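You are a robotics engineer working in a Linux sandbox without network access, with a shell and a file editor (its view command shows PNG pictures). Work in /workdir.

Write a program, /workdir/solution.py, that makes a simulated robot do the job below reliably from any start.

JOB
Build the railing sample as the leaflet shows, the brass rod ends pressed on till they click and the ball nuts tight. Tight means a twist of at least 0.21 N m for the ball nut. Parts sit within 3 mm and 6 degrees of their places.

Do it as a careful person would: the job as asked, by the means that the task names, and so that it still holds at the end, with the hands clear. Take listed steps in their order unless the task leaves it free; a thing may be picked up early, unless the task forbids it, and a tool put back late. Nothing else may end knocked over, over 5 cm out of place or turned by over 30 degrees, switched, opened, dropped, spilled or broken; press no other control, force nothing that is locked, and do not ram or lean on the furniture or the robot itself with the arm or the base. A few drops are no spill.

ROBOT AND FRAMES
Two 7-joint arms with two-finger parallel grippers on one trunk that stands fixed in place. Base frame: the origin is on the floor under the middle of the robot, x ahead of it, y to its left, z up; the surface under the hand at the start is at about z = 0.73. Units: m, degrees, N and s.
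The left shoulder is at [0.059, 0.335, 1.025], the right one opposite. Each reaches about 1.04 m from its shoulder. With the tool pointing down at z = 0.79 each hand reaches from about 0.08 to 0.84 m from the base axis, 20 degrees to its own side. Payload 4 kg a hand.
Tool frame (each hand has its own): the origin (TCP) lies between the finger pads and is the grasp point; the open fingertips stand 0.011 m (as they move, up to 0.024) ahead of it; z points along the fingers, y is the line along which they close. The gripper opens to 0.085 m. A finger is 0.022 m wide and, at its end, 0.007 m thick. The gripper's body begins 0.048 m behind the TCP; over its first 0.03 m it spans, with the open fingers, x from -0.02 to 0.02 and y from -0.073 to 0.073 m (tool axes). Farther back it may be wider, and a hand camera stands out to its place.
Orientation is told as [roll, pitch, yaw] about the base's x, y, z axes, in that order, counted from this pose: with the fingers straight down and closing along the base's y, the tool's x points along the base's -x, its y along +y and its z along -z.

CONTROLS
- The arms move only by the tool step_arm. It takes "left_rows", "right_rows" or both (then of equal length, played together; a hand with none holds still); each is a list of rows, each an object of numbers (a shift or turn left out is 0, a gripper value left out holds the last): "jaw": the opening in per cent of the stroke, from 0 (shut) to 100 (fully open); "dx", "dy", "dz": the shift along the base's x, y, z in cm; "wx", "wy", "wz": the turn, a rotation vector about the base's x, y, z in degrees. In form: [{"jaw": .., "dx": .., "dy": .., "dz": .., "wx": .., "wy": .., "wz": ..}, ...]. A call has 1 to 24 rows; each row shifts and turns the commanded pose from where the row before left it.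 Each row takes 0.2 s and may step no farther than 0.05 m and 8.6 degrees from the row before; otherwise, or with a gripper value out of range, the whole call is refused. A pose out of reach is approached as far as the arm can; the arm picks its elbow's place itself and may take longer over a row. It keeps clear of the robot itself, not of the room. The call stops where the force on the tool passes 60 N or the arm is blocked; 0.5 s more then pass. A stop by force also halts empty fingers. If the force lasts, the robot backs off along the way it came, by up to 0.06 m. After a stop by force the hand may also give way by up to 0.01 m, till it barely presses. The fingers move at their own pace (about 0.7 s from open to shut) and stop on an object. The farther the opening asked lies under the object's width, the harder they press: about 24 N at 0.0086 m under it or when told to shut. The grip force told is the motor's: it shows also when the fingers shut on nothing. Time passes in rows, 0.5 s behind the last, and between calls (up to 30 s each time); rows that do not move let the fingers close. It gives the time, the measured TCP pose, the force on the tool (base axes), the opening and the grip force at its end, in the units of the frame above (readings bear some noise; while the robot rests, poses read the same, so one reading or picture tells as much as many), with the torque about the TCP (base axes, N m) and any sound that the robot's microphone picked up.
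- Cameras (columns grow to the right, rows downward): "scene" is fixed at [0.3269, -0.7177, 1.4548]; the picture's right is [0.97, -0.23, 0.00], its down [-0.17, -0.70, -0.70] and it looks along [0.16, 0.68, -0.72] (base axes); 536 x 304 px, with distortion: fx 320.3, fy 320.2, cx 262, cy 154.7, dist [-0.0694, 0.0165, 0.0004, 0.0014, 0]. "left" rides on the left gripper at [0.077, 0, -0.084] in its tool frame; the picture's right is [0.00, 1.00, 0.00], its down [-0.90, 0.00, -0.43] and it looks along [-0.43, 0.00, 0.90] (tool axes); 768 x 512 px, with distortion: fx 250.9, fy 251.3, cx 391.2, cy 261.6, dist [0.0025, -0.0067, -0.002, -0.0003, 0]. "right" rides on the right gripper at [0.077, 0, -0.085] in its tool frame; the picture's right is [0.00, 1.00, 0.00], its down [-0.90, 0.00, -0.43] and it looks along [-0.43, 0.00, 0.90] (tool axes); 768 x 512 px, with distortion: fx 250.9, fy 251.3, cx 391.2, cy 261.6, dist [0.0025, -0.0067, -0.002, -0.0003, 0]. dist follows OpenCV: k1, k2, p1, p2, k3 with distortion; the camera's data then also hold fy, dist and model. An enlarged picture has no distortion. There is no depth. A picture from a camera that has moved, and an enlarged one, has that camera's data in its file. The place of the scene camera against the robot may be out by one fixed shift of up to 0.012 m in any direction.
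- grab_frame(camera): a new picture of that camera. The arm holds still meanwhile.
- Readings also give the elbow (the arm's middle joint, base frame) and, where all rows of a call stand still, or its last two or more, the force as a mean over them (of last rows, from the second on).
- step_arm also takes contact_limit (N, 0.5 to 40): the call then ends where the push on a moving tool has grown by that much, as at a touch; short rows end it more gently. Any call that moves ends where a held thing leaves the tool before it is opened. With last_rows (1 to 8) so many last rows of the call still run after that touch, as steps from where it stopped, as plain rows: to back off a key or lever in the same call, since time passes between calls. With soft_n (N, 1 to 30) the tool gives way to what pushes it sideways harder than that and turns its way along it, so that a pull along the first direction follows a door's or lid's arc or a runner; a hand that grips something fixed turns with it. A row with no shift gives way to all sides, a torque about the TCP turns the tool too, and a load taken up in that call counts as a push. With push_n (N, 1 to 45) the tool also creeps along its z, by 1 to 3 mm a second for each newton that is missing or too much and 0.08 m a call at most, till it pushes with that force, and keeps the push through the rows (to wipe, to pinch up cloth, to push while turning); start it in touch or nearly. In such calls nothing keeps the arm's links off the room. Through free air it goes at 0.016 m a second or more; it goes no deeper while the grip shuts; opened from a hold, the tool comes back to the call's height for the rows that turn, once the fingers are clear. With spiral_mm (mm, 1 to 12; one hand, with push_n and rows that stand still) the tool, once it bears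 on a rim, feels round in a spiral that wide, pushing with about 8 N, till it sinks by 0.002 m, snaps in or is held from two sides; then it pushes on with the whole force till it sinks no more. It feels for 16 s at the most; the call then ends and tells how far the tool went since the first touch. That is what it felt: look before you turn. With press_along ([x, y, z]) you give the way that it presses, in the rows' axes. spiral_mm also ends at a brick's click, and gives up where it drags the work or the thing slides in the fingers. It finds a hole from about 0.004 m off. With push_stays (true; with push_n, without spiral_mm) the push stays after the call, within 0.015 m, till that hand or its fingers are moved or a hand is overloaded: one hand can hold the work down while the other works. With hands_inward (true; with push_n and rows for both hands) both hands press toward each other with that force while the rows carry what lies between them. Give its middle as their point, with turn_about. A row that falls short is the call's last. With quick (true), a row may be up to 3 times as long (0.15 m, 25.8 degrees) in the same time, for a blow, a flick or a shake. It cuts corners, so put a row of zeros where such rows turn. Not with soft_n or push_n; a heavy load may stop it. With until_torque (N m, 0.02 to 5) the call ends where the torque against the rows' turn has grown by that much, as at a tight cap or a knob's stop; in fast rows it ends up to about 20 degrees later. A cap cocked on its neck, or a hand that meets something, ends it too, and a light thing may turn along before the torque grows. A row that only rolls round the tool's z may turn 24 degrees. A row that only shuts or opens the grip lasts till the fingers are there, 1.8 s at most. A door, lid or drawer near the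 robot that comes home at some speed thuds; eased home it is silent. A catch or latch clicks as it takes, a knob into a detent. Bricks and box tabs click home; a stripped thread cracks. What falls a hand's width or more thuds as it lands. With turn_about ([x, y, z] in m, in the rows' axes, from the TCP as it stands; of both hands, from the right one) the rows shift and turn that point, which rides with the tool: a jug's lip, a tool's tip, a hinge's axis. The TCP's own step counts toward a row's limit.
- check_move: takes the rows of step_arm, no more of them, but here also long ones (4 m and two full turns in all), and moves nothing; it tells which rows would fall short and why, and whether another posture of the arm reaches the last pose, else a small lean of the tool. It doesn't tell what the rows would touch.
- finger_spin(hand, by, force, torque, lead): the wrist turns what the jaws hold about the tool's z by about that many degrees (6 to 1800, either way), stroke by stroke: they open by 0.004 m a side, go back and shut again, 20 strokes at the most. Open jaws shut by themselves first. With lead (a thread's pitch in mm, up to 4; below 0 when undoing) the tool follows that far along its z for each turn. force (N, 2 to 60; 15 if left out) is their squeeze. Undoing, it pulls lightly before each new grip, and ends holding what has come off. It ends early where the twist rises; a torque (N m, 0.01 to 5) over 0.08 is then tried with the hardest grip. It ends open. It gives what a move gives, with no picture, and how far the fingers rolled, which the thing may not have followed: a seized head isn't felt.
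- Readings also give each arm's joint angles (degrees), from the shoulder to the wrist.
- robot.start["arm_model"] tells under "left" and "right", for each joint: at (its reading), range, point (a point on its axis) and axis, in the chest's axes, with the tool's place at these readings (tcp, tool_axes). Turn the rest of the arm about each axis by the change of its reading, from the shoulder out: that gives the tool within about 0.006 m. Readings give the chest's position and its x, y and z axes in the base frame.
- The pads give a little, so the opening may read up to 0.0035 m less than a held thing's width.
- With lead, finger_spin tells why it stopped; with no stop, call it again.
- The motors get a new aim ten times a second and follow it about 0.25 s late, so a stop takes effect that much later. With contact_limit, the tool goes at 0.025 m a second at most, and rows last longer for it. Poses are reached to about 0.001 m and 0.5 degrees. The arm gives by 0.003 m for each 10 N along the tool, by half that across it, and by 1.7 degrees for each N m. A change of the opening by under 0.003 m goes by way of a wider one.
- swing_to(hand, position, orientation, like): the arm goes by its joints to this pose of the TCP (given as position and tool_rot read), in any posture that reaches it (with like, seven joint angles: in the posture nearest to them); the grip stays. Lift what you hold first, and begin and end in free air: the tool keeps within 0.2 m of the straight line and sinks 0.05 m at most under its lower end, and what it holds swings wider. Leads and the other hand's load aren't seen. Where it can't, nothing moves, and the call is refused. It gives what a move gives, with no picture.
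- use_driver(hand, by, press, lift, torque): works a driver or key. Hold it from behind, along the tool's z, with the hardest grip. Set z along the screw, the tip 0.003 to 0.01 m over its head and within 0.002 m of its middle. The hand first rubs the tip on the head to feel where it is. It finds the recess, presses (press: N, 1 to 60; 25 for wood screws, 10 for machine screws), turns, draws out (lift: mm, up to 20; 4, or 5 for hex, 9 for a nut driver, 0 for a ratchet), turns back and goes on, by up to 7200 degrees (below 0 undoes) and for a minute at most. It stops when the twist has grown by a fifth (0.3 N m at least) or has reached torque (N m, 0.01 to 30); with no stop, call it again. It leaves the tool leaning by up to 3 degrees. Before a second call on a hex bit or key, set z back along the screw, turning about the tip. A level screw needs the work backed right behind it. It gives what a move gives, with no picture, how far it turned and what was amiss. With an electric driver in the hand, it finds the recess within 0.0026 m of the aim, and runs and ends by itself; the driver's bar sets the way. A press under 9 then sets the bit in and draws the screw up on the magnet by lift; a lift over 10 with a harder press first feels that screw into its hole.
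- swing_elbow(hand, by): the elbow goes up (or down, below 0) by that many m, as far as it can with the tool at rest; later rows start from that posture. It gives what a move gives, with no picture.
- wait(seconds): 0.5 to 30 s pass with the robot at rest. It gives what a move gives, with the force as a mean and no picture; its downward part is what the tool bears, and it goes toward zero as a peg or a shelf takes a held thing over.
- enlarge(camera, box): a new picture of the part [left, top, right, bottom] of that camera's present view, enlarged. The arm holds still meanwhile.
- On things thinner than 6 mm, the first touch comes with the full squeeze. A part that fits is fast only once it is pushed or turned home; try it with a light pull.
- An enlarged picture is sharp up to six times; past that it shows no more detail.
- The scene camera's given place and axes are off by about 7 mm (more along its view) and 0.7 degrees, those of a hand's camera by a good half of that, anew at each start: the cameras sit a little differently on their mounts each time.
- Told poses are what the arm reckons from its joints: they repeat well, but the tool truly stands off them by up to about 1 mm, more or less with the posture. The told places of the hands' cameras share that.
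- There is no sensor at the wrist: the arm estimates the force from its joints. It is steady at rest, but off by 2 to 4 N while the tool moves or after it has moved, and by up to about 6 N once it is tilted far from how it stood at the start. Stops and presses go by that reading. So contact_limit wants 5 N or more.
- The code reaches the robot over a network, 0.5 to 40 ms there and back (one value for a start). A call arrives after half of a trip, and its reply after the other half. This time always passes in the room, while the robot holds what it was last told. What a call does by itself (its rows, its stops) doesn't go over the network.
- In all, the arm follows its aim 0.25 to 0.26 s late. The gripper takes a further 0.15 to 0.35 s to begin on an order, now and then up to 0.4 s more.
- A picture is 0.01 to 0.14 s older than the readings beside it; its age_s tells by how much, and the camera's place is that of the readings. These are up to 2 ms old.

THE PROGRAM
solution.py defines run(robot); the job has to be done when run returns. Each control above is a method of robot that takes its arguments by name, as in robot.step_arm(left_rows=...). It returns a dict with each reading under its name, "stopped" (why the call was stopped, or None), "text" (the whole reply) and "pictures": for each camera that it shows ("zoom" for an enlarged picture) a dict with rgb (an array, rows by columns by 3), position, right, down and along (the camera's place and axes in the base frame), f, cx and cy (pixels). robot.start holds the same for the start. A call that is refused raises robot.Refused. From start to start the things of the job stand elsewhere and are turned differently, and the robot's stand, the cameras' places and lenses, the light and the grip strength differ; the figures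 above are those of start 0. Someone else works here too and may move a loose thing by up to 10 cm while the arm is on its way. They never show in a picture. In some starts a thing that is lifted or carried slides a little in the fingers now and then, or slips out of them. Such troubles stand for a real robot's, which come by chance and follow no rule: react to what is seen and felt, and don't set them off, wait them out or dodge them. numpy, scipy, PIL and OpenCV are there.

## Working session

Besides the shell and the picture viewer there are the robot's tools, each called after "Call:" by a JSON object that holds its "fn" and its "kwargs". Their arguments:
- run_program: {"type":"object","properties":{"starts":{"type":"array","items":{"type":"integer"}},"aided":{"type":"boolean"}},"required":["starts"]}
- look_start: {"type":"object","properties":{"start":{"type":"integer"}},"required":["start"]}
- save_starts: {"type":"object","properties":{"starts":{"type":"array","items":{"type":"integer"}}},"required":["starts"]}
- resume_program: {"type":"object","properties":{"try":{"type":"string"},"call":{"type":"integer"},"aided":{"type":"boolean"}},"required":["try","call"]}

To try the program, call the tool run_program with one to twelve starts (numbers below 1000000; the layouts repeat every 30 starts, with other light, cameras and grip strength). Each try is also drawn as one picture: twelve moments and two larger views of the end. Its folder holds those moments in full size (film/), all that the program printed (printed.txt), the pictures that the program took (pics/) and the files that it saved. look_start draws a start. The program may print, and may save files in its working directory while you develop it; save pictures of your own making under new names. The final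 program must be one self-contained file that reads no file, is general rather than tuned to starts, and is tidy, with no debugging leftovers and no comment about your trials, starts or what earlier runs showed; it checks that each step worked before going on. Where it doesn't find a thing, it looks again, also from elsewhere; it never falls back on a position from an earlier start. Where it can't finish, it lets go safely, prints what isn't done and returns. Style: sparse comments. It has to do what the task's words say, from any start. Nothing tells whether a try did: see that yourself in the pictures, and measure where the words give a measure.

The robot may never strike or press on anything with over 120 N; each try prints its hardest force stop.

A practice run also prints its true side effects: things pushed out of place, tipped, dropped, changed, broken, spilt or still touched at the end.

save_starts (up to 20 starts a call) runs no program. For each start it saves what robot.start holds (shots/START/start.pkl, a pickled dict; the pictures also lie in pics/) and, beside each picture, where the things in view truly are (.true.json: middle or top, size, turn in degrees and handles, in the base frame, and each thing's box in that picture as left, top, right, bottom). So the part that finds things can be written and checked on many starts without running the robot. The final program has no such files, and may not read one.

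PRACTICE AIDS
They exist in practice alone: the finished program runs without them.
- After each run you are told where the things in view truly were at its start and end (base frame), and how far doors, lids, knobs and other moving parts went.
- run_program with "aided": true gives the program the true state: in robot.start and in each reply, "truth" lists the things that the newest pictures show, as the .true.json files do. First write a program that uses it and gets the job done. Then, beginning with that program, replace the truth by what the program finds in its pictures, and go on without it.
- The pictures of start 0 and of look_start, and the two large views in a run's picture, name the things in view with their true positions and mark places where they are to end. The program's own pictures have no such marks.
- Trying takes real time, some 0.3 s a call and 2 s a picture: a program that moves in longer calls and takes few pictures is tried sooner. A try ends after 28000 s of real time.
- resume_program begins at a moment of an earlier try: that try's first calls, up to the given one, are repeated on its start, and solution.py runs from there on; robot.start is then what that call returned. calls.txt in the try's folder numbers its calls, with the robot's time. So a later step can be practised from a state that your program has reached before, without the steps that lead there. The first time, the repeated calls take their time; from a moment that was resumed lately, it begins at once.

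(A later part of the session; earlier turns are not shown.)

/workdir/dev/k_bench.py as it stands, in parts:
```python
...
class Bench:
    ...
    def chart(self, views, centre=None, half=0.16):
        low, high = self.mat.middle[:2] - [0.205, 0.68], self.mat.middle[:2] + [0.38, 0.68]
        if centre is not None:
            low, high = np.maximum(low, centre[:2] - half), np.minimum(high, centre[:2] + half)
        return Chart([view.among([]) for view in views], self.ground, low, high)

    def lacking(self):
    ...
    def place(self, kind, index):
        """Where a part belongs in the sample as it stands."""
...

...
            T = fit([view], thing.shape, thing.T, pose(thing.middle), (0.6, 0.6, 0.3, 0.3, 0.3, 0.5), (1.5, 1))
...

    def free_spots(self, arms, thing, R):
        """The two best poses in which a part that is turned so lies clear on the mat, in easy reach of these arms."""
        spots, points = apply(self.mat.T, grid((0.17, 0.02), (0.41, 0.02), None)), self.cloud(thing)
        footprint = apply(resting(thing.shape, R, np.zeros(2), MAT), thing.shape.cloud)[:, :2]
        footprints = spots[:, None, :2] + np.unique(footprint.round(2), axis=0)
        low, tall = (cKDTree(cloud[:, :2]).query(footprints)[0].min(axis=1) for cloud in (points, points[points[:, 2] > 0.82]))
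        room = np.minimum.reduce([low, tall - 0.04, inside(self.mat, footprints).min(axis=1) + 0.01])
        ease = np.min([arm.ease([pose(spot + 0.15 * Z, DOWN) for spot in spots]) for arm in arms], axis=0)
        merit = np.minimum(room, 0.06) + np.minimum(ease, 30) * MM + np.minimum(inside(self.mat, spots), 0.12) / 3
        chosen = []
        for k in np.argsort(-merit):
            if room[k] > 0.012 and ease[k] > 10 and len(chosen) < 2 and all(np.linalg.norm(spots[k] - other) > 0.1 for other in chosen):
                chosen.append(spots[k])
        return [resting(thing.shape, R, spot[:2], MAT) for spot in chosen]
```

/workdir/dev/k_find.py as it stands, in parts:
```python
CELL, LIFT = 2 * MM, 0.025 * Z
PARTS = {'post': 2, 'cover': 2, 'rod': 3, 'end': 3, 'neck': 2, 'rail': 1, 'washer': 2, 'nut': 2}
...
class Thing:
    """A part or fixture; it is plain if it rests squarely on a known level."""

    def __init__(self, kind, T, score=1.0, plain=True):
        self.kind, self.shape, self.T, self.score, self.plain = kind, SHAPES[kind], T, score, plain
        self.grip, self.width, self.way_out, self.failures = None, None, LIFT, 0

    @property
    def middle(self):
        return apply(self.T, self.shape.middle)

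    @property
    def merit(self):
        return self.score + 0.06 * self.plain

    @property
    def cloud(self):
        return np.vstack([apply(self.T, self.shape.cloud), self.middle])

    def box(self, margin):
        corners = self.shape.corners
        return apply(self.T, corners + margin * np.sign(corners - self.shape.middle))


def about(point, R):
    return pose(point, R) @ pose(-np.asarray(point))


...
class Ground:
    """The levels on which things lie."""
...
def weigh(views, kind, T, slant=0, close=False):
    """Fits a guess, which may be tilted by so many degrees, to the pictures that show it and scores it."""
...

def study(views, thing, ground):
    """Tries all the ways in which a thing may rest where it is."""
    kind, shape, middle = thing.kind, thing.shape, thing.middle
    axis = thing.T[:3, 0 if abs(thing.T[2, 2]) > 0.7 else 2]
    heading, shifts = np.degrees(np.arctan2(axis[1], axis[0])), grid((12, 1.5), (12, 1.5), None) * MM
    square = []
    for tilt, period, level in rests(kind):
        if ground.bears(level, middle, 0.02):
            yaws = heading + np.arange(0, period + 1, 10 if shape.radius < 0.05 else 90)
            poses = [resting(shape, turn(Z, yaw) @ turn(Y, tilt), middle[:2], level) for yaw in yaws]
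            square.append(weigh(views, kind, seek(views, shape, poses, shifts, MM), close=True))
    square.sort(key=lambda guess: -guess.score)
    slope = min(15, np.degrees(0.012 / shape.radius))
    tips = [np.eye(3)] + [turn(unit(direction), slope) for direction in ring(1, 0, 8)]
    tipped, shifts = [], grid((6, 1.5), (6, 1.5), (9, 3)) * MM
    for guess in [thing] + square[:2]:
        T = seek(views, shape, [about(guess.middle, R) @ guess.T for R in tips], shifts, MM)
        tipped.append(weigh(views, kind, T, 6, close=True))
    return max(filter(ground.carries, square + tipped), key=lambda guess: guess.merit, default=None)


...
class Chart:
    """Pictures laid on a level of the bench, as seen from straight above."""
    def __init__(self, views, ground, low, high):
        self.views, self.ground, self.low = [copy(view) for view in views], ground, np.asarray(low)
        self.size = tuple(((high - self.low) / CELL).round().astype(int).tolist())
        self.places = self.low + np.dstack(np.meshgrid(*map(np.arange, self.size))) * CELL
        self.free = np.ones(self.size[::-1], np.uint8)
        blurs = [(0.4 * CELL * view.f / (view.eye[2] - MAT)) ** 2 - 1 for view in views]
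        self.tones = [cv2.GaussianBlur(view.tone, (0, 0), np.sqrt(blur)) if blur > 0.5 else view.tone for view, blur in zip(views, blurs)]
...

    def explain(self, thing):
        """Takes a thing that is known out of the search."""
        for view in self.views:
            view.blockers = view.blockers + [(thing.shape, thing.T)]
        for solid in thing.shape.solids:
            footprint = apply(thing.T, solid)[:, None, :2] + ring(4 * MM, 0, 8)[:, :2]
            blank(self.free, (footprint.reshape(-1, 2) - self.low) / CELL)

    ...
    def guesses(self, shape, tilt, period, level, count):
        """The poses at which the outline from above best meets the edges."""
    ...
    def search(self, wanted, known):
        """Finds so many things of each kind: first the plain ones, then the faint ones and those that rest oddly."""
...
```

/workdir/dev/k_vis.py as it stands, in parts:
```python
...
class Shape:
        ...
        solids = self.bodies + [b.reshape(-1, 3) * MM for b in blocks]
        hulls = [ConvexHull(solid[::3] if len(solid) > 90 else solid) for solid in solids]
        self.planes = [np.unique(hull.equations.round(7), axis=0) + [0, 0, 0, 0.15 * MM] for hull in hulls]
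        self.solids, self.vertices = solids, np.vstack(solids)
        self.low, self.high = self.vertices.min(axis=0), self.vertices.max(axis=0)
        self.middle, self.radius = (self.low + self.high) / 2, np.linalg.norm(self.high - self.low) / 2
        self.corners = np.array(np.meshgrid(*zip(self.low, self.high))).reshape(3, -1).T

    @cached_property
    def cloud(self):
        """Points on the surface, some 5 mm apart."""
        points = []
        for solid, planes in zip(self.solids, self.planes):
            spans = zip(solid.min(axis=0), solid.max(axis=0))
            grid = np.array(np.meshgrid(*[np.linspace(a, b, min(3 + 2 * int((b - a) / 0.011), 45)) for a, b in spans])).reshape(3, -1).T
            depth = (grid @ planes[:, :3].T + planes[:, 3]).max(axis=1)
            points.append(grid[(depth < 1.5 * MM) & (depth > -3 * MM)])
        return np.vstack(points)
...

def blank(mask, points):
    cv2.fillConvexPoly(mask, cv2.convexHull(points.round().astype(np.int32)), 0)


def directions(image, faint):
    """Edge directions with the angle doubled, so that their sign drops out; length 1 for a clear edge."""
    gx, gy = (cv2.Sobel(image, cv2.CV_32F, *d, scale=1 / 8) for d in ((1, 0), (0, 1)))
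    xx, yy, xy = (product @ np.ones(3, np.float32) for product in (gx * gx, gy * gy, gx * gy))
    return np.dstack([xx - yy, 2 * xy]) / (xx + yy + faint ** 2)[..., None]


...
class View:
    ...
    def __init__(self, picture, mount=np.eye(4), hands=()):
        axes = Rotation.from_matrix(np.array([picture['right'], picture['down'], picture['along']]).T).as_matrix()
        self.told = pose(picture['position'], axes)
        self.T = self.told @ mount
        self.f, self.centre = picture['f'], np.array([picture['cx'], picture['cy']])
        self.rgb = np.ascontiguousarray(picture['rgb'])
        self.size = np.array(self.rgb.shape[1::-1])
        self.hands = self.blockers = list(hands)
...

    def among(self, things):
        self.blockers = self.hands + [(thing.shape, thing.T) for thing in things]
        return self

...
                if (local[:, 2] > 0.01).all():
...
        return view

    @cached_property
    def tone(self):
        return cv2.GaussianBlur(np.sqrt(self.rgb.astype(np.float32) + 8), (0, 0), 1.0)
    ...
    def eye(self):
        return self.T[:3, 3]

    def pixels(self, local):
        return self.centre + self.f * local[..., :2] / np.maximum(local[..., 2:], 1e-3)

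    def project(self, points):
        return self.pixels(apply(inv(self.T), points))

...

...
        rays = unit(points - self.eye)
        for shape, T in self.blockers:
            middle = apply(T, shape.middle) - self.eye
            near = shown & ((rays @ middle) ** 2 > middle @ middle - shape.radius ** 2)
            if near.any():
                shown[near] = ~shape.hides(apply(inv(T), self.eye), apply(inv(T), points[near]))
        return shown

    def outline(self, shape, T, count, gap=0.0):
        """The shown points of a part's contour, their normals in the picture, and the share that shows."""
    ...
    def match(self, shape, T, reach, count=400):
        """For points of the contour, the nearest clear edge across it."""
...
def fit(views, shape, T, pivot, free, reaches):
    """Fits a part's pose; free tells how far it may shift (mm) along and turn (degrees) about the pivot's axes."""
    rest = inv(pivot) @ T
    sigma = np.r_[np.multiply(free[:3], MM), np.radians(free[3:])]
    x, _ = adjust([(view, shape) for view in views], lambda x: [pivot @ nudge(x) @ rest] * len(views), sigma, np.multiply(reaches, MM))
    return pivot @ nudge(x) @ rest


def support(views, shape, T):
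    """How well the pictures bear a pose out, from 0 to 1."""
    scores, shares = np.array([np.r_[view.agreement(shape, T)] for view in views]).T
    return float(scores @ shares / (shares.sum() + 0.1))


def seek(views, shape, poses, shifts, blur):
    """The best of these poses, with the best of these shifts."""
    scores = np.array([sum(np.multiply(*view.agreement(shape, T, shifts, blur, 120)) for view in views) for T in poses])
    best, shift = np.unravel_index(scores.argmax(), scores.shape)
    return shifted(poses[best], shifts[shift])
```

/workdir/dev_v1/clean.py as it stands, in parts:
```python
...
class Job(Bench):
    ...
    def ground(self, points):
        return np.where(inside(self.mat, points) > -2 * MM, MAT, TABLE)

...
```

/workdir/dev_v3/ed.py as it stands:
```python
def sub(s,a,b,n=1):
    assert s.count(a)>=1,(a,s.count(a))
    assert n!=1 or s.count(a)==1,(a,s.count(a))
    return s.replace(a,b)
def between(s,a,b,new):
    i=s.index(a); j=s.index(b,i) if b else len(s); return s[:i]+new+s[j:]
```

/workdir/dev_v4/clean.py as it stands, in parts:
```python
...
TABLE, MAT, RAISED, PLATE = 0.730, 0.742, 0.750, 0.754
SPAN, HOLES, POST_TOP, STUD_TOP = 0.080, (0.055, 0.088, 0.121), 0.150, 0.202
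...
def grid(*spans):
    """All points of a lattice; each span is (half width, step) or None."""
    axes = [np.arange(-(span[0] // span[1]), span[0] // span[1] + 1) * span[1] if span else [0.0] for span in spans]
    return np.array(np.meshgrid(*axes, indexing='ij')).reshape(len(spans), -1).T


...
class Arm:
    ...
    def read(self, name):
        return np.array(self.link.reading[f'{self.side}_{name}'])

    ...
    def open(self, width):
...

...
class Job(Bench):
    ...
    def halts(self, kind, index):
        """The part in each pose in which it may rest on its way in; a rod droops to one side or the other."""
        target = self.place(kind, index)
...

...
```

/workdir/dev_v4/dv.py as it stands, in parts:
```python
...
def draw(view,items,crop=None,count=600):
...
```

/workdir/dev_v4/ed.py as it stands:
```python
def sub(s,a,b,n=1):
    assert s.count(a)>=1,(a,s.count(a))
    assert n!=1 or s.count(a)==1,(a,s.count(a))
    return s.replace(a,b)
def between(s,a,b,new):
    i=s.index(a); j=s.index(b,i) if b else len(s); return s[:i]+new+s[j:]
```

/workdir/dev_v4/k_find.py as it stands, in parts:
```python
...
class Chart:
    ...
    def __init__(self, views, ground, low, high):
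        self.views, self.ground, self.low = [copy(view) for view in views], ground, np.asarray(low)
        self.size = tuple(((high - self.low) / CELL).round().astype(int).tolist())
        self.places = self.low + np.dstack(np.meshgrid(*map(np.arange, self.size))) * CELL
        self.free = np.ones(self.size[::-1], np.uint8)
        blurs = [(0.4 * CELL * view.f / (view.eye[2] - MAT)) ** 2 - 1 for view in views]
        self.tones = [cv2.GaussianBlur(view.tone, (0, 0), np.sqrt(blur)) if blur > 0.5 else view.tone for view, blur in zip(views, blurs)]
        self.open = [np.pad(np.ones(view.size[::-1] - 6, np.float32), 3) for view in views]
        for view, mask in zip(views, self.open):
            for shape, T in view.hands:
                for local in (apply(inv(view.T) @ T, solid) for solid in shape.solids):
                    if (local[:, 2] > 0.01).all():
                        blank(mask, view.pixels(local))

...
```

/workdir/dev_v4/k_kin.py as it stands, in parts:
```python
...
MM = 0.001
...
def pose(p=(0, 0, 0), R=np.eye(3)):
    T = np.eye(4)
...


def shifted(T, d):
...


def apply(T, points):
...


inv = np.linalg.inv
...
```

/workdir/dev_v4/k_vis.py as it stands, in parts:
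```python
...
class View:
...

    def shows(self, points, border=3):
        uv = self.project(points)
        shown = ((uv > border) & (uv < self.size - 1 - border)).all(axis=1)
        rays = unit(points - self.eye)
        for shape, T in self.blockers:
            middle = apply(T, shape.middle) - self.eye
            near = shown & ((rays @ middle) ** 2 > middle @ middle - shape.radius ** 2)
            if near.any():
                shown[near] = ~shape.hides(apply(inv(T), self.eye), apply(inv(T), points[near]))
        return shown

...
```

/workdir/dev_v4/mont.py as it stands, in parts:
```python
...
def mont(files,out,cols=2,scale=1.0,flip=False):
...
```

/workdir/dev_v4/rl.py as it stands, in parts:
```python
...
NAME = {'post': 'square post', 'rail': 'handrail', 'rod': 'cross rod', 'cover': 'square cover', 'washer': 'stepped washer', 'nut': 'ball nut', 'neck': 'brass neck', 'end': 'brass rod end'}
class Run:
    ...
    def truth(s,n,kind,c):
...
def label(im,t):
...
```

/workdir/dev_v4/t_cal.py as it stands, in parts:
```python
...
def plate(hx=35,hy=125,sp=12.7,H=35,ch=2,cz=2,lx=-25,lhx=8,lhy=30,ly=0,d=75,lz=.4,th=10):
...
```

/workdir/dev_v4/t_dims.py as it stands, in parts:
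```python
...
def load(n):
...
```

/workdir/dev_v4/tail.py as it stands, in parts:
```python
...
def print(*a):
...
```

```bash
cd /workdir; cp -r dev dev_v4; python - <<'E'
exec(open('/workdir/dev/ed.py').read())
p='/workdir/dev/k_vis.py'; s=open(p).read()
s=sub(s,'''        self.hands = self.blockers = list(hands)
        self.blurred = {}
''','''        self.hands = self.blockers = list(hands)
        self.blurred, self.open = {}, np.pad(np.ones(self.size[::-1] - 8, np.float32), 4)
''')
s=sub(s,'''    @cached_property
    def tone(self):''','''    def ignoring(self, edges=(), bodies=()):
        """A copy that passes over the contours of some shapes and over the whole of others."""
        view, lines = copy(self), np.zeros(self.open.shape, np.uint8)
        for shape, T in edges:
            u, v = self.project(apply(T, self.outline(shape, T, 900)[0])).round().astype(int).T
            lines[v, u] = 1
        view.open = self.open * (1 - cv2.dilate(lines, np.ones((5, 5))))
        for shape, T in bodies:
            for local in (apply(inv(self.T) @ T, solid) for solid in shape.solids):
                if (local[:, 2] > 0.01).all():
                    blank(view.open, self.pixels(local))
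        return view

    @cached_property
    def tone(self):''')
s=sub(s,'''    def shows(self, points, border=3):
        uv = self.project(points)
        shown = ((uv > border) & (uv < self.size - 1 - border)).all(axis=1)
''','''    def shows(self, points):
        u, v = np.clip(self.project(points), 0, self.size - 1).round().astype(int).T
        shown = self.open[v, u] > 0
''')
s=sub(s,'''def directions(image, faint):''','''def blank(mask, points):
    cv2.fillConvexPoly(mask, cv2.convexHull(points.round().astype(np.int32)), 0)


def directions(image, faint):''')
open(p,'w').write(s)
p='/workdir/dev/k_find.py'; s=open(p).read()
s=sub(s,'''def blank(mask, points):
    cv2.fillConvexPoly(mask, cv2.convexHull(points.round().astype(np.int32)), 0)


''','')
s=between(s,'''        self.open = [np.pad(np.ones(view.size''','''    def explain(''','''        self.open = [view.ignoring(bodies=view.hands).open for view in views]

''')
open(p,'w').write(s)
p='/workdir/dev/k_bench.py'; s=open(p).read()
s=between(s,'''    def shown(self''','''    def free_spots''','''    def shown(self, view, guesses):
        """How well a picture shows a part in each of these poses, by the edges that no other thing accounts for."""
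        others, scores = self.others(*guesses), []
        view = view.among(others).ignoring([(thing.shape, thing.T) for thing in others],
                                           [(thing.shape, thing.T) for thing in others if thing.kind == guesses[0].kind])
        for thing in guesses:
            T = fit([view], thing.shape, thing.T, pose(thing.middle), (0.6, 0.6, 0.3, 0.3, 0.3, 0.5), (1.5, 1))
            scores.append(support([view], thing.shape, T))
        return np.array(scores)

''')
open(p,'w').write(s)
E
grep -n 'shows(' dev/k_*.py | cut -c1-170
cat > dev/t_shown.py <<'E'
exec(open('/workdir/dev/rl.py').read())
class B(Job):
    def __init__(s): s.fixtures=[];s.loose=[];s.built={}
    def old(self, view, thing):
        view.among(self.others(thing))
        T = fit([view], thing.shape, thing.T, pose(thing.middle), (0.6, 0.6, 0.3, 0.3, 0.3, 0.5), (1.5, 1))
        return support([view], thing.shape, T)
order=[(k,i) for k,c in PARTS.items() for i in range(c)]
res={}
for name in sys.argv[1:]:
    R=Run(name)
    gs=[e for e in R.log if e[0]=='gauge']
    for e in gs:
        n=e[1][0]; v=R.view(n); b=B(); b.plate=Thing('plate',e[3]); b.fixtures=[b.plate]
        if not R.ph[n]['truth']: continue
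        for kind,i in order:
            T=b.place(kind,i); th=Thing(kind,T); u=R.truth(n,kind,th.middle)
            d=np.linalg.norm(th.middle-u['centre']) if u else 1
            there=d<0.006
            if kind=='end' and not there and sum(u['name']==NAME['end'] for u in R.ph[n]['truth'])<3 and any(k=='end' and np.linalg.norm(U[:3,3]-T[:3,3])<.005 for k,U in R.ph[n]['things']): there=True
            if there:
                if kind=='post': th.T=fit([v.among(b.others(th))], th.shape, T, T, (0.3, 0.3, 0.1, 0.4, 0.4, 0.6), (2.5, 1.5, 1, 0.7))
                b.built[kind,i]=th; last=(kind,i)
            else:
                if d>0.03 and not (kind=='rod' and abs(u['centre'][2]-th.middle[2])<.006):
                    H=b.halts(kind,i); res.setdefault((kind,0),[]).append((max(b.old(v,h) for h in H),b.shown(v,H).max(),name,n))
                break
        if b.built: res.setdefault((last[0],1),[]).append((b.old(v,b.built[last]),b.shown(v,[b.built[last]])[0],name,n))
pickle.dump(res,open(f'/tmp/shown_{sys.argv[1]}.pkl','wb'))
E
cat > /tmp/sum.py <<'E'
import glob,pickle,numpy as np
res={}
for f in glob.glob('/tmp/shown_*.pkl'):
    for k,v in pickle.load(open(f,'rb')).items(): res.setdefault(k,[]).extend(v)
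for k in sorted(res):
    v=res[k]; s=1 if k[1] else -1
    print(k,len(v),'old',[round(a,2) for a in sorted((x[0] for x in v),key=lambda a:s*a)[:5]],'med',round(np.median([x[0] for x in v]),2),'new',[(round(float(x[1]),2),x[2][2:3]+x[2][9:],x[3]) for x in sorted(v,key=lambda x:s*x[1])[:4]],'med',round(np.median([x[1] for x in v]),2))
E
nproc; rm -f /tmp/shown_*; ls runs | grep '02[4-6]' | OMP_NUM_THREADS=1 xargs -P 6 -n 1 python dev/t_shown.py; python /tmp/sum.py | sed 's/np.float64//g'
```

```text
dev/k_find.py:101:    colours = [sample(view.rgb, view.project(top[shown])) for view in views if (shown := view.shows(top)).any()]
dev/k_find.py:114:    views = [view for view in views if view.shows(apply(T, shape.corners)).any()]
dev/k_vis.py:185:    def shows(self, points):
dev/k_vis.py:200:        shown = self.shows(apply(T, points))
2
('cover', 0) 59 old [0.21, 0.19, 0.17, 0.17, 0.15] med 0.1 new [(0.18, '66', 95), (0.17, '66', 88), (0.16, '632', 30), (0.16, '52', 30)] med 0.09
('cover', 1) 70 old [0.32, 0.42, 0.42, 0.45, 0.46] med 0.55 new [(0.31, '52', 114), (0.42, '52', 72), (0.44, '52', 66), (0.45, '52', 35)] med 0.57
('end', 0) 51 old [0.4, 0.2, 0.19, 0.18, 0.14] med -0.01 new [(0.35, '43', 104), (0.1, '51', 76), (0.07, '51', 75), (0.03, '58', 48)] med 0.0
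('end', 1) 47 old [0.36, 0.45, 0.51, 0.51, 0.56] med 0.7 new [(0.0, '51', 88), (0.28, '633', 58), (0.47, '49', 82), (0.5, '49', 86)] med 0.7
('neck', 0) 36 old [0.08, 0.07, 0.06, 0.05, 0.03] med -0.01 new [(0.05, '633', 84), (0.03, '43', 73), (0.03, '57', 74), (0.03, '51', 95)] med -0.01
('neck', 1) 33 old [0.55, 0.58, 0.59, 0.6, 0.63] med 0.69 new [(0.6, '49', 106), (0.61, '49', 102), (0.61, '55', 79), (0.63, '55', 83)] med 0.74
('nut', 0) 34 old [0.1, 0.05, 0.05, 0.05, 0.04] med 0.01 new [(0.12, '51', 150), (0.08, '54', 101), (0.07, '632', 103), (0.07, '51', 151)] med 0.04
('nut', 1) 32 old [0.24, 0.25, 0.31, 0.32, 0.33] med 0.41 new [(0.28, '40', 111), (0.3, '56', 97), (0.3, '55', 101), (0.3, '57', 101)] med 0.41
('post', 0) 49 old [0.1, 0.1, 0.09, 0.09, 0.09] med 0.05 new [(0.08, '52', 18), (0.07, '44', 18), (0.07, '40', 18), (0.07, '632', 18)] med 0.03
('post', 1) 50 old [0.42, 0.45, 0.47, 0.48, 0.49] med 0.54 new [(0.42, '49', 22), (0.43, '55', 22), (0.47, '58', 22), (0.47, '51', 37)] med 0.55
('rail', 0) 15 old [0.2, 0.2, 0.17, 0.16, 0.15] med 0.14 new [(0.13, '54', 78), (0.12, '54', 69), (0.12, '632', 80), (0.12, '57', 84)] med 0.1
('rail', 1) 12 old [0.38, 0.47, 0.57, 0.57, 0.59] med 0.62 new [(0.4, '49', 110), (0.4, '58', 82), (0.52, '51', 108), (0.53, '51', 125)] med 0.57
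('rod', 0) 89 old [0.78, 0.76, 0.69, 0.65, 0.64] med 0.25 new [(0.71, '52', 54), (0.7, '639', 57), (0.59, '639', 58), (0.51, '630', 53)] med 0.07
('rod', 1) 88 old [0.42, 0.43, 0.43, 0.47, 0.47] med 0.62 new [(0.0, '40', 51), (0.0, '638', 58), (0.0, '638', 64), (0.0, '638', 70)] med 0.61
('washer', 0) 26 old [0.11, 0.08, 0.08, 0.07, 0.07] med 0.06 new [(0.08, '40', 98), (0.07, '633', 92), (0.06, '633', 96), (0.06, '55', 88)] med 0.03
('washer', 1) 31 old [0.41, 0.43, 0.44, 0.46, 0.48] med 0.65 new [(0.42, '49', 114), (0.45, '55', 92), (0.48, '49', 118), (0.52, '51', 129)] med 0.65
```

```bash
cd /workdir; cat > /tmp/a.py <<'E'
exec(open('/workdir/dev/rl.py').read())
res={}
for f in glob.glob('/tmp/shown_*.pkl'):
    for k,v in pickle.load(open(f,'rb')).items(): res.setdefault(k,[]).extend(v)
runs={}
def ang(name,n):
    R=runs.setdefault(name,None) or Run(name); runs[name]=R
    e=R.ph[n]; P=[T for k,T in e['things'] if k=='plate'][0]; eye=apply(inv(P),e['told'][:3,3])
    return round(np.degrees(np.arctan2(eye[0],eye[2]-0.1))), [round(u['centre'][2],3) for u in e['truth'] if u['name']=='cross rod']
for k,s,m in ((('rod',0),-1,9),(('rod',1),1,16),(('end',0),-1,2),(('end',1),1,4)):
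    print(k)
    for x in sorted(res[k],key=lambda x:s*x[1])[:m]: print('  ',round(x[0],2),round(x[1],2),x[2],x[3],*ang(x[2],x[3]))
print(sorted(ang(x[2],x[3])[0] for x in res['rod',1]))
E
python /tmp/a.py
```

```text
('rod', 0)
   0.65 0.71 025_start2 54 -23 [0.808, 0.841, 0.874]
   0.64 0.7 026_start39 57 -23 [0.808, 0.84, 0.759]
   0.69 0.59 026_start39 58 14 [0.808, 0.84, 0.759]
   0.51 0.51 026_start30 53 20 [0.759, 0.808, 0.84]
   0.78 0.37 026_start39 63 14 [0.808, 0.841, 0.749]
   0.76 0.37 026_start39 65 14 [0.808, 0.841, 0.749]
   0.48 0.32 026_start30 54 -20 [0.759, 0.808, 0.84]
   0.58 0.28 026_start38 44 20 [0.76, 0.808, 0.759]
   0.55 0.27 024_start3 49 20 [0.808, 0.759, 0.759]
('rod', 1)
   0.56 0.0 024_start0 51 20 [0.759, 0.808, 0.841]
   0.64 0.0 026_start38 58 20 [0.749, 0.808, 0.841]
   0.62 0.0 026_start38 64 20 [0.749, 0.808, 0.841]
   0.62 0.0 026_start38 70 20 [0.749, 0.808, 0.841]
   0.62 0.0 026_start38 76 20 [0.749, 0.808, 0.841]
   0.62 0.0 026_start38 96 20 [0.749, 0.808, 0.841]
   0.43 0.0 026_start30 106 20 [0.786, 0.808, 0.841]
   0.61 0.0 026_start39 84 -20 [0.808, 0.841, 0.749]
   0.61 0.0 026_start39 102 -20 [0.808, 0.841, 0.749]
   0.59 0.0 026_start39 152 -19 [0.808, 0.841, 0.749]
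   0.52 0.0 025_start8 43 20 [0.808, 0.841, 0.759]
   0.75 0.0 025_start5 56 20 [0.808, 0.841, 0.759]
   0.54 0.0 026_start32 43 -20 [0.808, 0.841, 0.759]
   0.56 0.11 024_start9 69 -20 [0.808, 0.841, 0.759]
   0.65 0.12 026_start30 60 -20 [0.786, 0.808, 0.841]
   0.59 0.12 026_start39 70 -20 [0.808, 0.841, 0.749]
('end', 0)
   0.4 0.35 024_start3 104 -20 [0.808, 0.841, 0.874]
   0.2 0.1 025_start1 76 -20 [0.808, 0.841, 0.874]
('end', 1)
   0.45 0.0 025_start1 88 11 [0.808, 0.841, 0.874]
   0.36 0.28 026_start33 58 11 [0.808, 0.841, 0.874]
   0.56 0.47 024_start9 82 -20 [0.808, 0.841, 0.874]
   0.58 0.5 024_start9 86 -20 [0.808, 0.841, 0.874]
[-23, -23, -23, -23, -23, -23, -23, -23, -23, -23, -23, -23, -23, -23, -23, -22, -20, -20, -20, -20, -20, -20, -20, -20, -20, -20, -20, -20, -20, -20, -20, -20, -20, -20, -20, -20, -20, -20, -20, -20, -20, -20, -20, -20, -20, -20, -20, -20, -20, -20, -20, -19, 14, 14, 14, 20, 20, 20, 20, 20, 20, 20, 20, 20, 20, 20, 20, 20, 20, 20, 20, 20, 20, 20, 20, 20, 20, 20, 20, 20, 20, 20, 20, 20, 20, 20, 20, 20]
```

```bash
cd /workdir; grep -h -B1 'push_rod' runs/026*/log.txt | grep advance | awk '{print $5,$7,$NF}' | sort | uniq -c | sort -k3 -n | awk '{printf "%s:%s%s ", $3,$2,($4=="stop"?"*":"")}'; echo; python - <<'E'
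import glob,re
for f in sorted(glob.glob('/workdir/runs/02[56]*/log.txt')):
    L=open(f).read().split('\n'); out=[]; last=None
    for i,l in enumerate(L):
        m=re.match(r'\s*\d+ c(\d+) ',l)
        if 'regrip rod' in l:
            a=[x for x in L[i+1:i+5] if 'advance' in x][:2]
            out.append('|'.join(re.search(r'gap (\S+)',x)[1]+'*'*('stop' in x) for x in a))
    print(f[14:-8],out)
E
sed -n 112,140p runs/026_start38/log.txt | cut -c1-150; python - <<'E'
import pickle
d=pickle.load(open('/workdir/runs/026_start38/log.pkl','rb'))
print([(n,round(d['photos'][n]['op'],4)) for n in range(58,80)])
E
```

```text
-3.6:True -3.3:True -3.2:True -3.1:True -3.1:True -2.9:True -2.9:True -2.7:True -2.5:True -2.4:True -2.2:True -1.4:True -1.3:True -1.2:True -1.2:True -1.1:True -1.0:True -0.9:True -0.6:True -0.5:True -0.4:True -0.3:True -0.3:True -0.2:True -0.2:True* -0.1:True -0.1:True 0.2:True 0.3:True 0.3:True 0.6:True* 4.6:False* 15.0:False* 20.3:False* 21.0:False* 22.0:False* 26.0:False* 26.9:False* 39.3:False* 
025_start1 ['-0.4|0.0', '0.1|-0.1', '-2.2|-0.5']
025_start2 ['-0.4|-1.6', '0.2|28.7*', '-0.5|-2.4']
025_start4 ['-0.2|0.6*', '-0.5|0.3*', '-0.4*|-0.5']
025_start5 ['-0.7|0.2', '-0.3|0.2', '-0.0|-0.6']
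025_start6 ['-1.8|0.0', '-0.2|-0.9', '-0.5|-1.1']
025_start7 ['-2.8|-0.2', '0.5|0.2', '1.0|-1.0']
025_start8 ['-2.9|-1.1', '0.0|-0.7', '0.4|-0.9']
026_start30 ['1.4|26.9*', '-0.4', '14.0*']
026_start32 ['-0.4|-1.2', '-0.8|-0.5', '0.2|-1.1']
026_start33 ['0.1|-0.4', '-1.6|-0.6', '-0.5|-1.3']
026_start38 ['-0.4|-0.2*', '-0.9|-1.0', '-1.3']
026_start39 ['0.0|0.3', '-2.4']
026_start6 []
   464 c250 p58   regrip rod 57 shift [ 0.  -0.5 -0.1] turn [ 0. -0.  0.] sup 0.61>0.61 err [ 0.5  1.2 -0.8] tilt 91/93
   469 c255 p58   advance True gap -1.3 off [ 0.1 -0.5 -1.3] F [0.6 1.1 3.9] 
   472 c257 p58   plan left rod  [513.5 320.1 748.9] (0, 110, 1, 26, True)
   475 c259 p59   gauge left 58 moved [ 0.1 -0. ] yaw -0.11 sup 0.78 top [-0.2  0.1] top [0.1 0.5]
   478 c261 p60   weigh rod [59] 0.71 moved [4.1 1.9 0. ] err [ 4.6  3.  -0.1] tilt 91/91
   478 c261 p60   plan left rod  [517.6 322.  748.9] (0, 110, 1, 26, True)
   482 c264 p61   weigh rod [59, 60] 0.59 moved [-0.5  0.3 -0. ] err [ 4.1  3.3 -0.1] tilt 91/91
   486 c267 p61   advance True gap 0.2 off [ 0.6 -0.4  0.2] F [ 0.8  1.  -0.1] 
   487 c268 p61 PRINT rod 3: the fingers missed the rod
   491 c271 p61   traced False False
   504 c278 p64   study rod [61, 62, 63] 0.62 True err [-0.   0.2 -0.1] tilt 91/91
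   504 c278 p64   plan left rod  [514.  318.2 748.9] (0, 110, 1, 26, True)
   508 c280 p65   gauge left 64 moved [-0. -0.] yaw -0.11 sup 0.79 top [-0.1  0.1] top [0.1 0.5]
   511 c282 p66   weigh rod [65] 0.64 moved [ 4.2  3.3 -0. ] err [ 4.2  3.5 -0.1] tilt 91/91
   511 c282 p66   plan left rod  [518.2 321.5 748.9] (0, 110, 1, 26, True)
   514 c285 p67   weigh rod [65, 66] 0.56 moved [-0.3 -0.5  0. ] err [ 3.9  3.  -0.1] tilt 91/91
   520 c289 p67   advance True gap -0.1 off [ 0.   0.3 -0.1] F [ 0.2  0.2 -0.2] 
   521 c290 p67 PRINT rod 3: the fingers missed the rod
   525 c293 p67   traced False False
   538 c300 p70   study rod [67, 68, 69] 0.58 True err [ 0.5 -0.3 -0. ] tilt 91/91
   538 c300 p70   plan left rod  [514.5 317.7 749. ] (0, 110, 1, 26, True)
   543 c302 p71   gauge left 70 moved [0.1 0.1] yaw -0.10 sup 0.78 top [-0.1  0. ] top [0.  0.5]
   546 c304 p72   weigh rod [71] 0.71 moved [4.3 3.1 0. ] err [ 4.8  2.8 -0. ] tilt 91/91
   546 c304 p72   plan left rod  [518.8 320.8 749. ] (0, 110, 1, 26, True)
   550 c307 p73   weigh rod [71, 72] 0.59 moved [-0.4  0.2 -0. ] err [ 4.4  3.  -0.1] tilt 91/91
   554 c310 p73   advance True gap 0.0 off [0.2 0.3 0. ] F [ 0.4  1.5 -1.3] 
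   555 c311 p73 PRINT rod 3: the fingers missed the rod
   559 c314 p73   traced False False
   572 c321 p76   study rod [73, 74, 75] 0.56 True err [ 1.6 -0.6 -0.1] tilt 91/91
[(58, 0.0255), (59, 0.0255), (60, 0.0255), (61, 0.0335), (62, 0.0335), (63, 0.0335), (64, 0.0335), (65, 0.0335), (66, 0.0255), (67, 0.0335), (68, 0.0335), (69, 0.0335), (70, 0.0335), (71, 0.0335), (72, 0.0255), (73, 0.0335), (74, 0.0335), (75, 0.0335), (76, 0.0335), (77, 0.0335), (78, 0.0255), (79, 0.0335)]
```

```bash
cd /workdir; grep -v '  plan\|  gauge\|squeeze\|shown\|advance' runs/026_start30/log.txt | cut -c1-150 | sed -n '/INSTALL rod 2/,$p' | head -40; grep -v '  plan\|  gauge\|squeeze' runs/026_start6/log.txt | cut -c1-150 | sed -n '/FAULT/,$p' | head -24
```

```text
   496 c268 p56 INSTALL rod 2 cpu 54
   500 c270 p57   weigh rod [56] 0.52 moved [ 1.9 -0.6 -0. ] err [ 2.3 -0.3 -0. ] tilt 90/90
   505 c273 p58   weigh rod [56, 57] 0.55 moved [-0.7  1.3 -0. ] err [ 1.6  1.  -0.1] tilt 90/90
   516 c281 p59   regrip rod 58 shift [-0.4  0.1 -0.4] turn [-0.  -0.1 -0.1] sup 0.42>0.46 err [-0.1  0.9  2. ] tilt 90/91
   520 c284 p59 FAULT ('rod', 2) 0.165
   524 c287 p59   reply ['heard: thud']
   524 c287 p59 PRINT rod 3: the rod slipped out
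   537 c294 p61   traced False True
   549 c300 p64   hunt rod [('rod', np.float64(0.42), 'err [ 36.2  30.  -65.4] tilt 90/90')]
   572 c306 p67   study rod [64, 65, 66] 0.44 True err [ 31.9  19.1 -47. ] tilt 91/90
   572 c306 p67 PRINT rod 3: there is no way to grip the rod
   582 c308 p67   traced False False
   592 c314 p70   study rod [67, 68, 69] 0.46 True err [ 30.6  30.6 -47.1] tilt 91/90
   600 c316 p71   weigh rod [70] 0.49 moved [ 5.1 -3.3 -0. ] err [ 35.7  27.4 -47.1] tilt 91/90
   608 c319 p72   weigh rod [70, 71] 0.36 moved [0.  0.5 0. ] err [ 35.7  27.8 -47.1] tilt 91/90
   608 c319 p72 PRINT rod 3: the rod does not lie as it seemed to
   612 c322 p72   traced False False
   623 c328 p75   study rod [72, 73, 74] 0.44 True err [ 33.1  23.  -49.2] tilt 90/90
   623 c328 p75 PRINT rod 3: there is no way to grip the rod
   634 c330 p75   traced False False
   644 c336 p78   study rod [75, 76, 77] 0.47 True err [ 30.7  30.9 -47.1] tilt 91/90
   651 c338 p79   weigh rod [78] 0.50 moved [ 4.  -5.9 -0. ] err [ 34.7  25.  -47.1] tilt 91/90
   658 c341 p80   weigh rod [78, 79] 0.38 moved [-0.1  4.1 -0. ] err [ 34.6  29.1 -47.1] tilt 89/90
   658 c341 p80 PRINT rod 3: the rod does not lie as it seemed to
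   662 c344 p80   traced False False
   670 c348 p82   study rod [80, 81] 0.42 True err [ 33.   22.8 -49.2] tilt 90/90
   670 c348 p82 PRINT rod 3: there is no way to grip the rod
   682 c350 p82   traced False False
   687 c354 p84   study rod [82, 83] 0.43 True err [ 32.9  23.5 -49.2] tilt 90/90
   687 c354 p84 PRINT rod 3: there is no way to grip the rod
   698 c356 p84   traced False False
   711 c363 p87   study rod [84, 85, 86] 0.41 True err [ 32.4  25.3 -47.1] tilt 91/90
   720 c365 p88   weigh rod [87] 0.49 moved [ 3.2  2.6 -0. ] err [ 35.6  27.9 -47.1] tilt 91/90
   727 c368 p89   weigh rod [87, 88] 0.36 moved [ 0.  -0.3  0. ] err [ 35.6  27.6 -47.1] tilt 91/90
   732 c371 p89 PRINT rod 3: the fingers missed the rod
   736 c374 p89   traced False False
   747 c380 p92   study rod [89, 90, 91] 0.46 True err [ 31.   29.6 -47. ] tilt 91/90
   753 c382 p93   weigh rod [92] 0.50 moved [-0.3 -7.  -0. ] err [ 30.6  22.6 -47. ] tilt 89/90
   753 c382 p93 PRINT rod 3: there is no way to grip the rod
   761 c384 p93   traced False False
   308 c136 p34 FAULT ('cover', 1) late
   310 c137 p34 PRINT cover 2: the cover slipped out
   320 c143 p36   traced False True
   364 c167 p47   hunt cover [('cover', np.float64(0.4), 'err [   9.7 -436.4 -170.8] tilt 175/37')]
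   394 c173 p50   study cover [47, 48, 49] 0.11 True err [   9.6 -438.3 -170. ] tilt 0/37
   394 c173 p50 PRINT cover 2: the cover is not where it seemed to be
   399 c175 p50   traced False True
   434 c198 p61   hunt cover [('cover', 0.47, 'err [33.9 11.7 18.5] tilt 90/0')]
   464 c205 p64   study cover [61, 62, 63] 0.33 True err [24.4  0.8 19. ] tilt 90/0
   464 c205 p64 PRINT cover 2: there is no way to grip the cover
   497 c207 p64   traced False False
   512 c214 p67   study cover [64, 65, 66] 0.94 False err [-0.5  0.7 -4.6] tilt 180/0
   512 c214 p67 PRINT cover 2: there is no way to grip the cover
   537 c216 p67   traced False False
   537 c216 p67 PRINT cover 2: the cover is not where it seemed to be
   539 c218 p67   traced False True
   548 c224 p70   hunt cover [('cover', np.float64(0.38), 'err [-27.8 -81.    6.5] tilt 84/0')]
   569 c231 p73   study cover [70, 71, 72] 0.19 True err [-33.9 -82.8  19. ] tilt 90/0
   569 c231 p73 PRINT cover 2: the cover is not where it seemed to be
   575 c233 p73   traced False True
   614 c256 p84   hunt cover [('cover', np.float64(0.44), 'err [ -49.7   -8.2 -127.3] tilt 91/37')]
   643 c263 p87   study cover [84, 85, 86] 0.29 False err [ -46.    -5.7 -117.9] tilt 93/37
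   643 c263 p87 PRINT cover 2: the cover is not where it seemed to be
   662 c270 p89   traced False True
```

```bash
cd /workdir; cat > /tmp/a.py <<'E'
exec(open('/workdir/dev/rl.py').read())
r=Run('026_start6')
for n in (34,35,60): print([(u['centre'],u['tilt'],u.get('yaw')) for u in r.ph[n]['truth'] if u['name'] in('square cover','square post')])
ims=[label(cv2.imread(r.files[n]),str(n)) for n in (34,35)]
r=Run('026_start30')
ims+=[label(cv2.imread(r.files[n]),str(n)) for n in (61,64,65,66)]
print([(u['centre'],u['tilt'],u.get('yaw')) for u in r.ph[66]['truth'] if u['name'] in('cross rod',)])
mont(ims,'/workdir/pics/m.png',3,0.6)
E
python /tmp/a.py
```

```text
[([0.578, 0.139, 0.855], 0, 90.0), ([0.578, 0.138, 0.761], 0, 180.0), ([0.577, -0.021, 0.855], 0, -91.0), ([0.582, -0.027, 0.907], 37, 4.0)]
[([0.578, 0.139, 0.855], 0, 90.0), ([0.578, 0.138, 0.761], 0, 180.0), ([0.577, -0.021, 0.855], 0, -91.0), ([0.582, -0.027, 0.907], 37, 4.0)]
[([0.578, 0.139, 0.855], 0, 90.0), ([0.578, 0.138, 0.761], 0, 180.0), ([0.577, -0.021, 0.855], 0, -91.0), ([0.582, -0.027, 0.907], 37, 4.0)]
[([0.43, 0.181, 0.786], 69, -32.0), ([0.429, -0.01, 0.808], 90, 0.0), ([0.428, -0.014, 0.841], 90, 0.0)]
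```

View /workdir/pics/m.png

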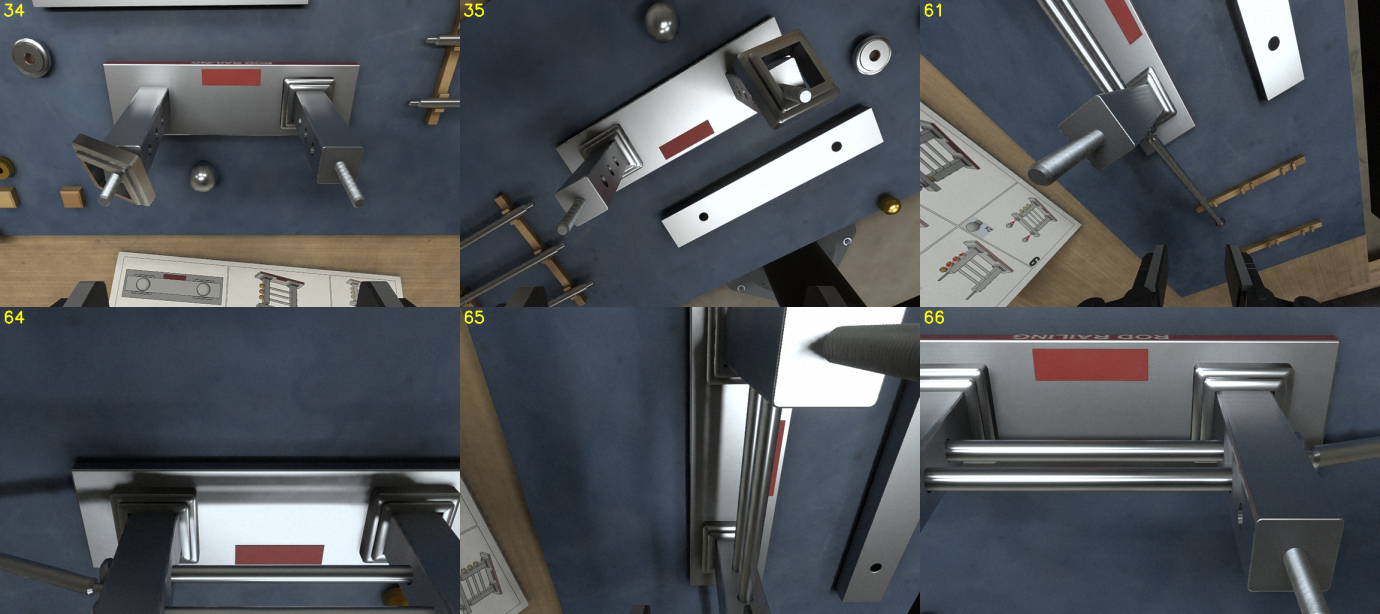

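```bash
cd /workdir; python - <<'E'
exec(open('/workdir/dev/ed.py').read())
p='/workdir/dev/k_find.py'; s=open(p).read()
s=sub(s,'''    """A part or fixture; it is plain if it rests squarely on a known level."""
''','''    """A part or fixture; it is plain if it rests squarely on a known level, and doubted once it has given trouble."""
''')
s=sub(s,'''        self.grip, self.width, self.way_out, self.failures = None, None, LIFT, 0
''','''        self.grip, self.width, self.way_out, self.failures, self.doubted = None, None, LIFT, 0, False
''')
s=sub(s,'''def study(views, thing, ground):''','''def slants(thing):
    """Poses in which a thing is propped up on one side; a long one keeps its low end where it is."""
    step, cloud = min(11, np.degrees(0.007 / thing.shape.radius)), thing.cloud
    for R in Rotation.from_rotvec(step * grid((4, 1), (4, 1), None), degrees=True).as_matrix():
        yield about(cloud[(cloud @ R[2]).argmin()] if thing.shape.radius > 0.05 else thing.middle, R) @ thing.T


def study(views, thing, ground):''')
s=between(s,'''    slope = min(15''','''    return max(filter(ground.carries''','''    shifts = grid((7.5, 1.5), (7.5, 1.5), (9, 3)) * MM
    tipped = [weigh(views, kind, seek(views, shape, list(slants(guess)), shifts, MM), 6, close=True) for guess in [thing] + square[:2]]
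''')
open(p,'w').write(s)
p='/workdir/dev/k_vis.py'; s=open(p).read()
s=between(s,'''    def ignoring(''','''    @cached_property
    def tone''','''    def ignoring(self, things=(), bodies=()):
        """A copy that passes over the contours of these things and over the whole of these bodies."""
        view, lines = copy(self), np.zeros(self.open.shape, np.uint8)
        for thing in things:
            u, v = self.project(apply(thing.T, self.outline(thing.shape, thing.T, 1500)[0])).round().astype(int).T
            lines[v, u] = 1
        view.open = self.open * (1 - cv2.dilate(lines, np.ones((5, 5))))
        for shape, T in bodies:
            for local in (apply(inv(self.T) @ T, solid) for solid in shape.solids):
                if (local[:, 2] > 0.01).all():
                    blank(view.open, self.pixels(local))
        return view

''')
open(p,'w').write(s)
p='/workdir/dev/k_bench.py'; s=open(p).read()
s=sub(s,'''        view = view.among(others).ignoring([(thing.shape, thing.T) for thing in others],
                                           [(thing.shape, thing.T) for thing in others if thing.kind == guesses[0].kind])
''','''        view = view.among(others).ignoring(others, [(thing.shape, thing.T) for thing in others if thing.kind == guesses[0].kind])
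''')
s=sub(s,'''        return Chart([view.among([]) for view in views], self.ground, low, high)
''','''        return Chart([view.among(self.things).ignoring(self.things).among([]) for view in views], self.ground, low, high)
''')
open(p,'w').write(s)
E
cat > /tmp/a.py <<'E'
exec(open('/workdir/dev/rl.py').read())
class B(Job):
    def __init__(s,R,n,skip=None):
        s.fixtures=[Thing(k,T) for k,T in R.ph[n]['things']]; s.fixtures=[t for t in s.fixtures if skip is None or np.linalg.norm(t.middle-skip)>.003];s.loose=[];s.built={}
        s.plate=s.fixtures[0]; s.mat=Thing('mat',R.mat); s.ground=Ground(s.mat,s.plate)
def err(R,n,t):
    u=R.truth(n,t.kind,t.middle); return f"{t.score:.2f} {t.plain} {((t.middle-u['centre'])/MM).round(1)} tilt {np.degrees(np.arccos(t.T[2,2])):.0f}/{u['tilt']}"
R=Run('026_start30'); b=B(R,61); V=[R.view(n) for n in (61,62,63)]
t0=time.time()
found=b.chart(V,np.r_[.43,.15,.74],.23).search({'rod':1},b.others(b.plate)); print([err(R,63,t) for t in found],time.time()-t0)
ims=[]
for t in found:
    V=[v.among(b.things).ignoring(b.things) for v in V]; t0=time.time()
    s=study(V,t,b.ground); print(err(R,63,s),time.time()-t0); ims+=[draw(v,[(t.shape,t.T),(s.shape,s.T)]) for v in V]
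R=Run('026_start6'); b=B(R,35); V=[R.view(n).ignoring(b.things) for n in (34,35)]
post=[t for t in b.things if t.kind=='post' and t.T[1,3]<0.05][0]
t=Thing('cover',shifted(post.T,POST_TOP*Z)); t0=time.time(); s=study(V,t,b.ground); print(err(R,35,s),time.time()-t0)
ims+=[draw(v,[(s.shape,s.T)],s.box(.01)) for v in V]
mont(ims,'/workdir/pics/m.png',3,0.55)
E
python /tmp/a.py
```

```text
['0.45 True [ 39.5  35.  -49.2] tilt 90/90'] 3.6196486949920654
0.46 True [ 39.6  34.8 -49.2] tilt 90/90 3.9506325721740723
0.71 False [ 0.  -0.5  0.7] tilt 37/37 2.274251699447632
```

View /workdir/pics/m.png

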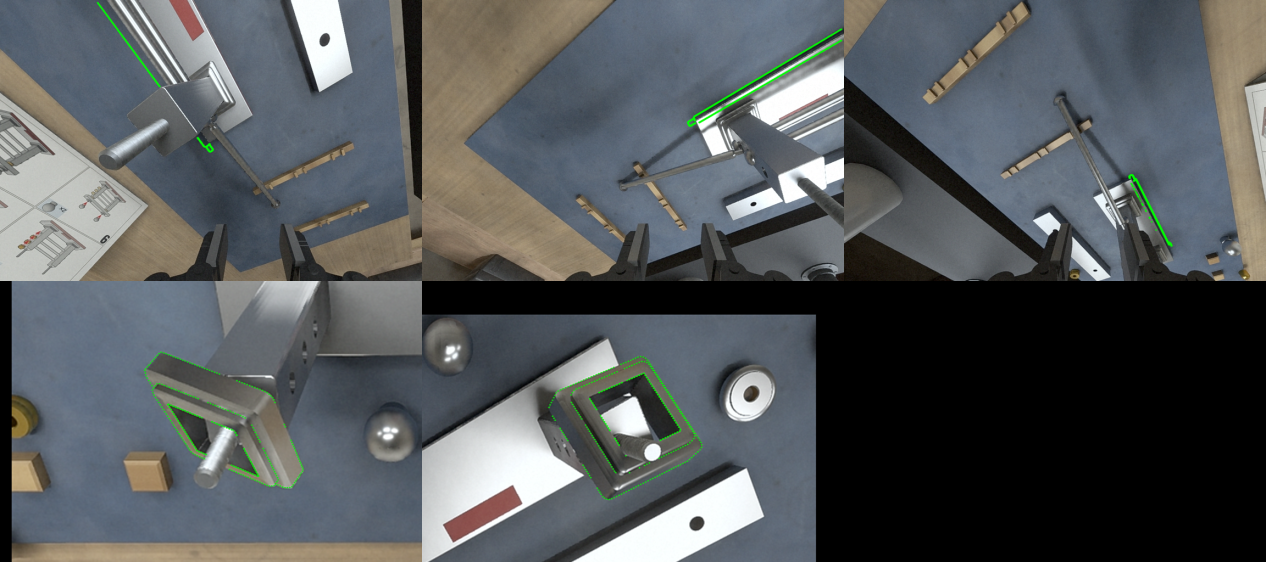

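```bash
cd /workdir; python - <<'E'
exec(open('/workdir/dev/ed.py').read())
p='/workdir/dev/k_bench.py'; s=open(p).read()
s=sub(s,'''        return Chart([view.among(self.things).ignoring(self.things).among([]) for view in views], self.ground, low, high)
''','''        return Chart([self.unexplained(view).among([]) for view in views], self.ground, low, high)

    def unexplained(self, view, *but):
        """A picture without the edges that the known things account for."""
        others = self.others(*but)
        return view.among(others).ignoring(others + [Thing('plate', shifted(self.plate.T, (MAT - PLATE) * Z))])
''')
s=between(s,'''        """How well a picture shows a part in each''','''        for thing in guesses:''','''        """How well a picture shows a part in each of these poses."""
        like = [(thing.shape, thing.T) for thing in self.others(*guesses) if thing.kind == guesses[0].kind]
        view, scores = self.unexplained(view, *guesses).ignoring(bodies=like), []
''')
open(p,'w').write(s)
E
cat > /tmp/a.py <<'E'
exec(open('/workdir/dev/rl.py').read())
class B(Job):
    def __init__(s,R,n,skip=None):
        s.fixtures=[Thing(k,T) for k,T in R.ph[n]['things']]; s.fixtures=[t for t in s.fixtures if skip is None or np.linalg.norm(t.middle-skip)>.003];s.loose=[];s.built={}
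        s.plate=s.fixtures[0]; s.mat=Thing('mat',R.mat); s.ground=Ground(s.mat,s.plate)
def err(R,n,t):
    u=R.truth(n,t.kind,t.middle); return f"{t.score:.2f} {t.plain} {((t.middle-u['centre'])/MM).round(1)} tilt {np.degrees(np.arccos(t.T[2,2])):.0f}/{u['tilt']}"
R=Run('026_start30'); b=B(R,61); V=[R.view(n) for n in (61,62,63)]
t0=time.time(); ims=[]; known=b.others(b.plate)
for k in range(3):
  found=b.chart(V,np.r_[.43,.15,.74],.23).search({'rod':1},known); print([err(R,63,t) for t in found],time.time()-t0)
  for t in found:
    W=[b.unexplained(v) for v in V]; t0=time.time()
    s=study(W,t,b.ground); print(err(R,63,s),time.time()-t0); ims+=[draw(v,[(t.shape,t.T),(s.shape,s.T)]) for v in V]; known=known+[t]
mont(ims,'/workdir/pics/m.png',3,0.5)
E
python /tmp/a.py
```

```text
['0.65 False [ 38.1   0.8 -52.6] tilt 95/90'] 11.47418761253357
0.68 True [ 39.4 -10.7 -49.2] tilt 90/90 3.0798871517181396
['0.40 False [ 23.8 -43.1 -45.8] tilt 92/90'] 21.56986165046692
0.60 True [ 40.2 -32.6 -47.1] tilt 91/90 4.7152934074401855
['0.40 False [ 19.2   1.3 -30.5] tilt 88/69'] 23.190316200256348
0.35 True [ 19.2   1.3 -27.2] tilt 90/69 4.906453371047974
```

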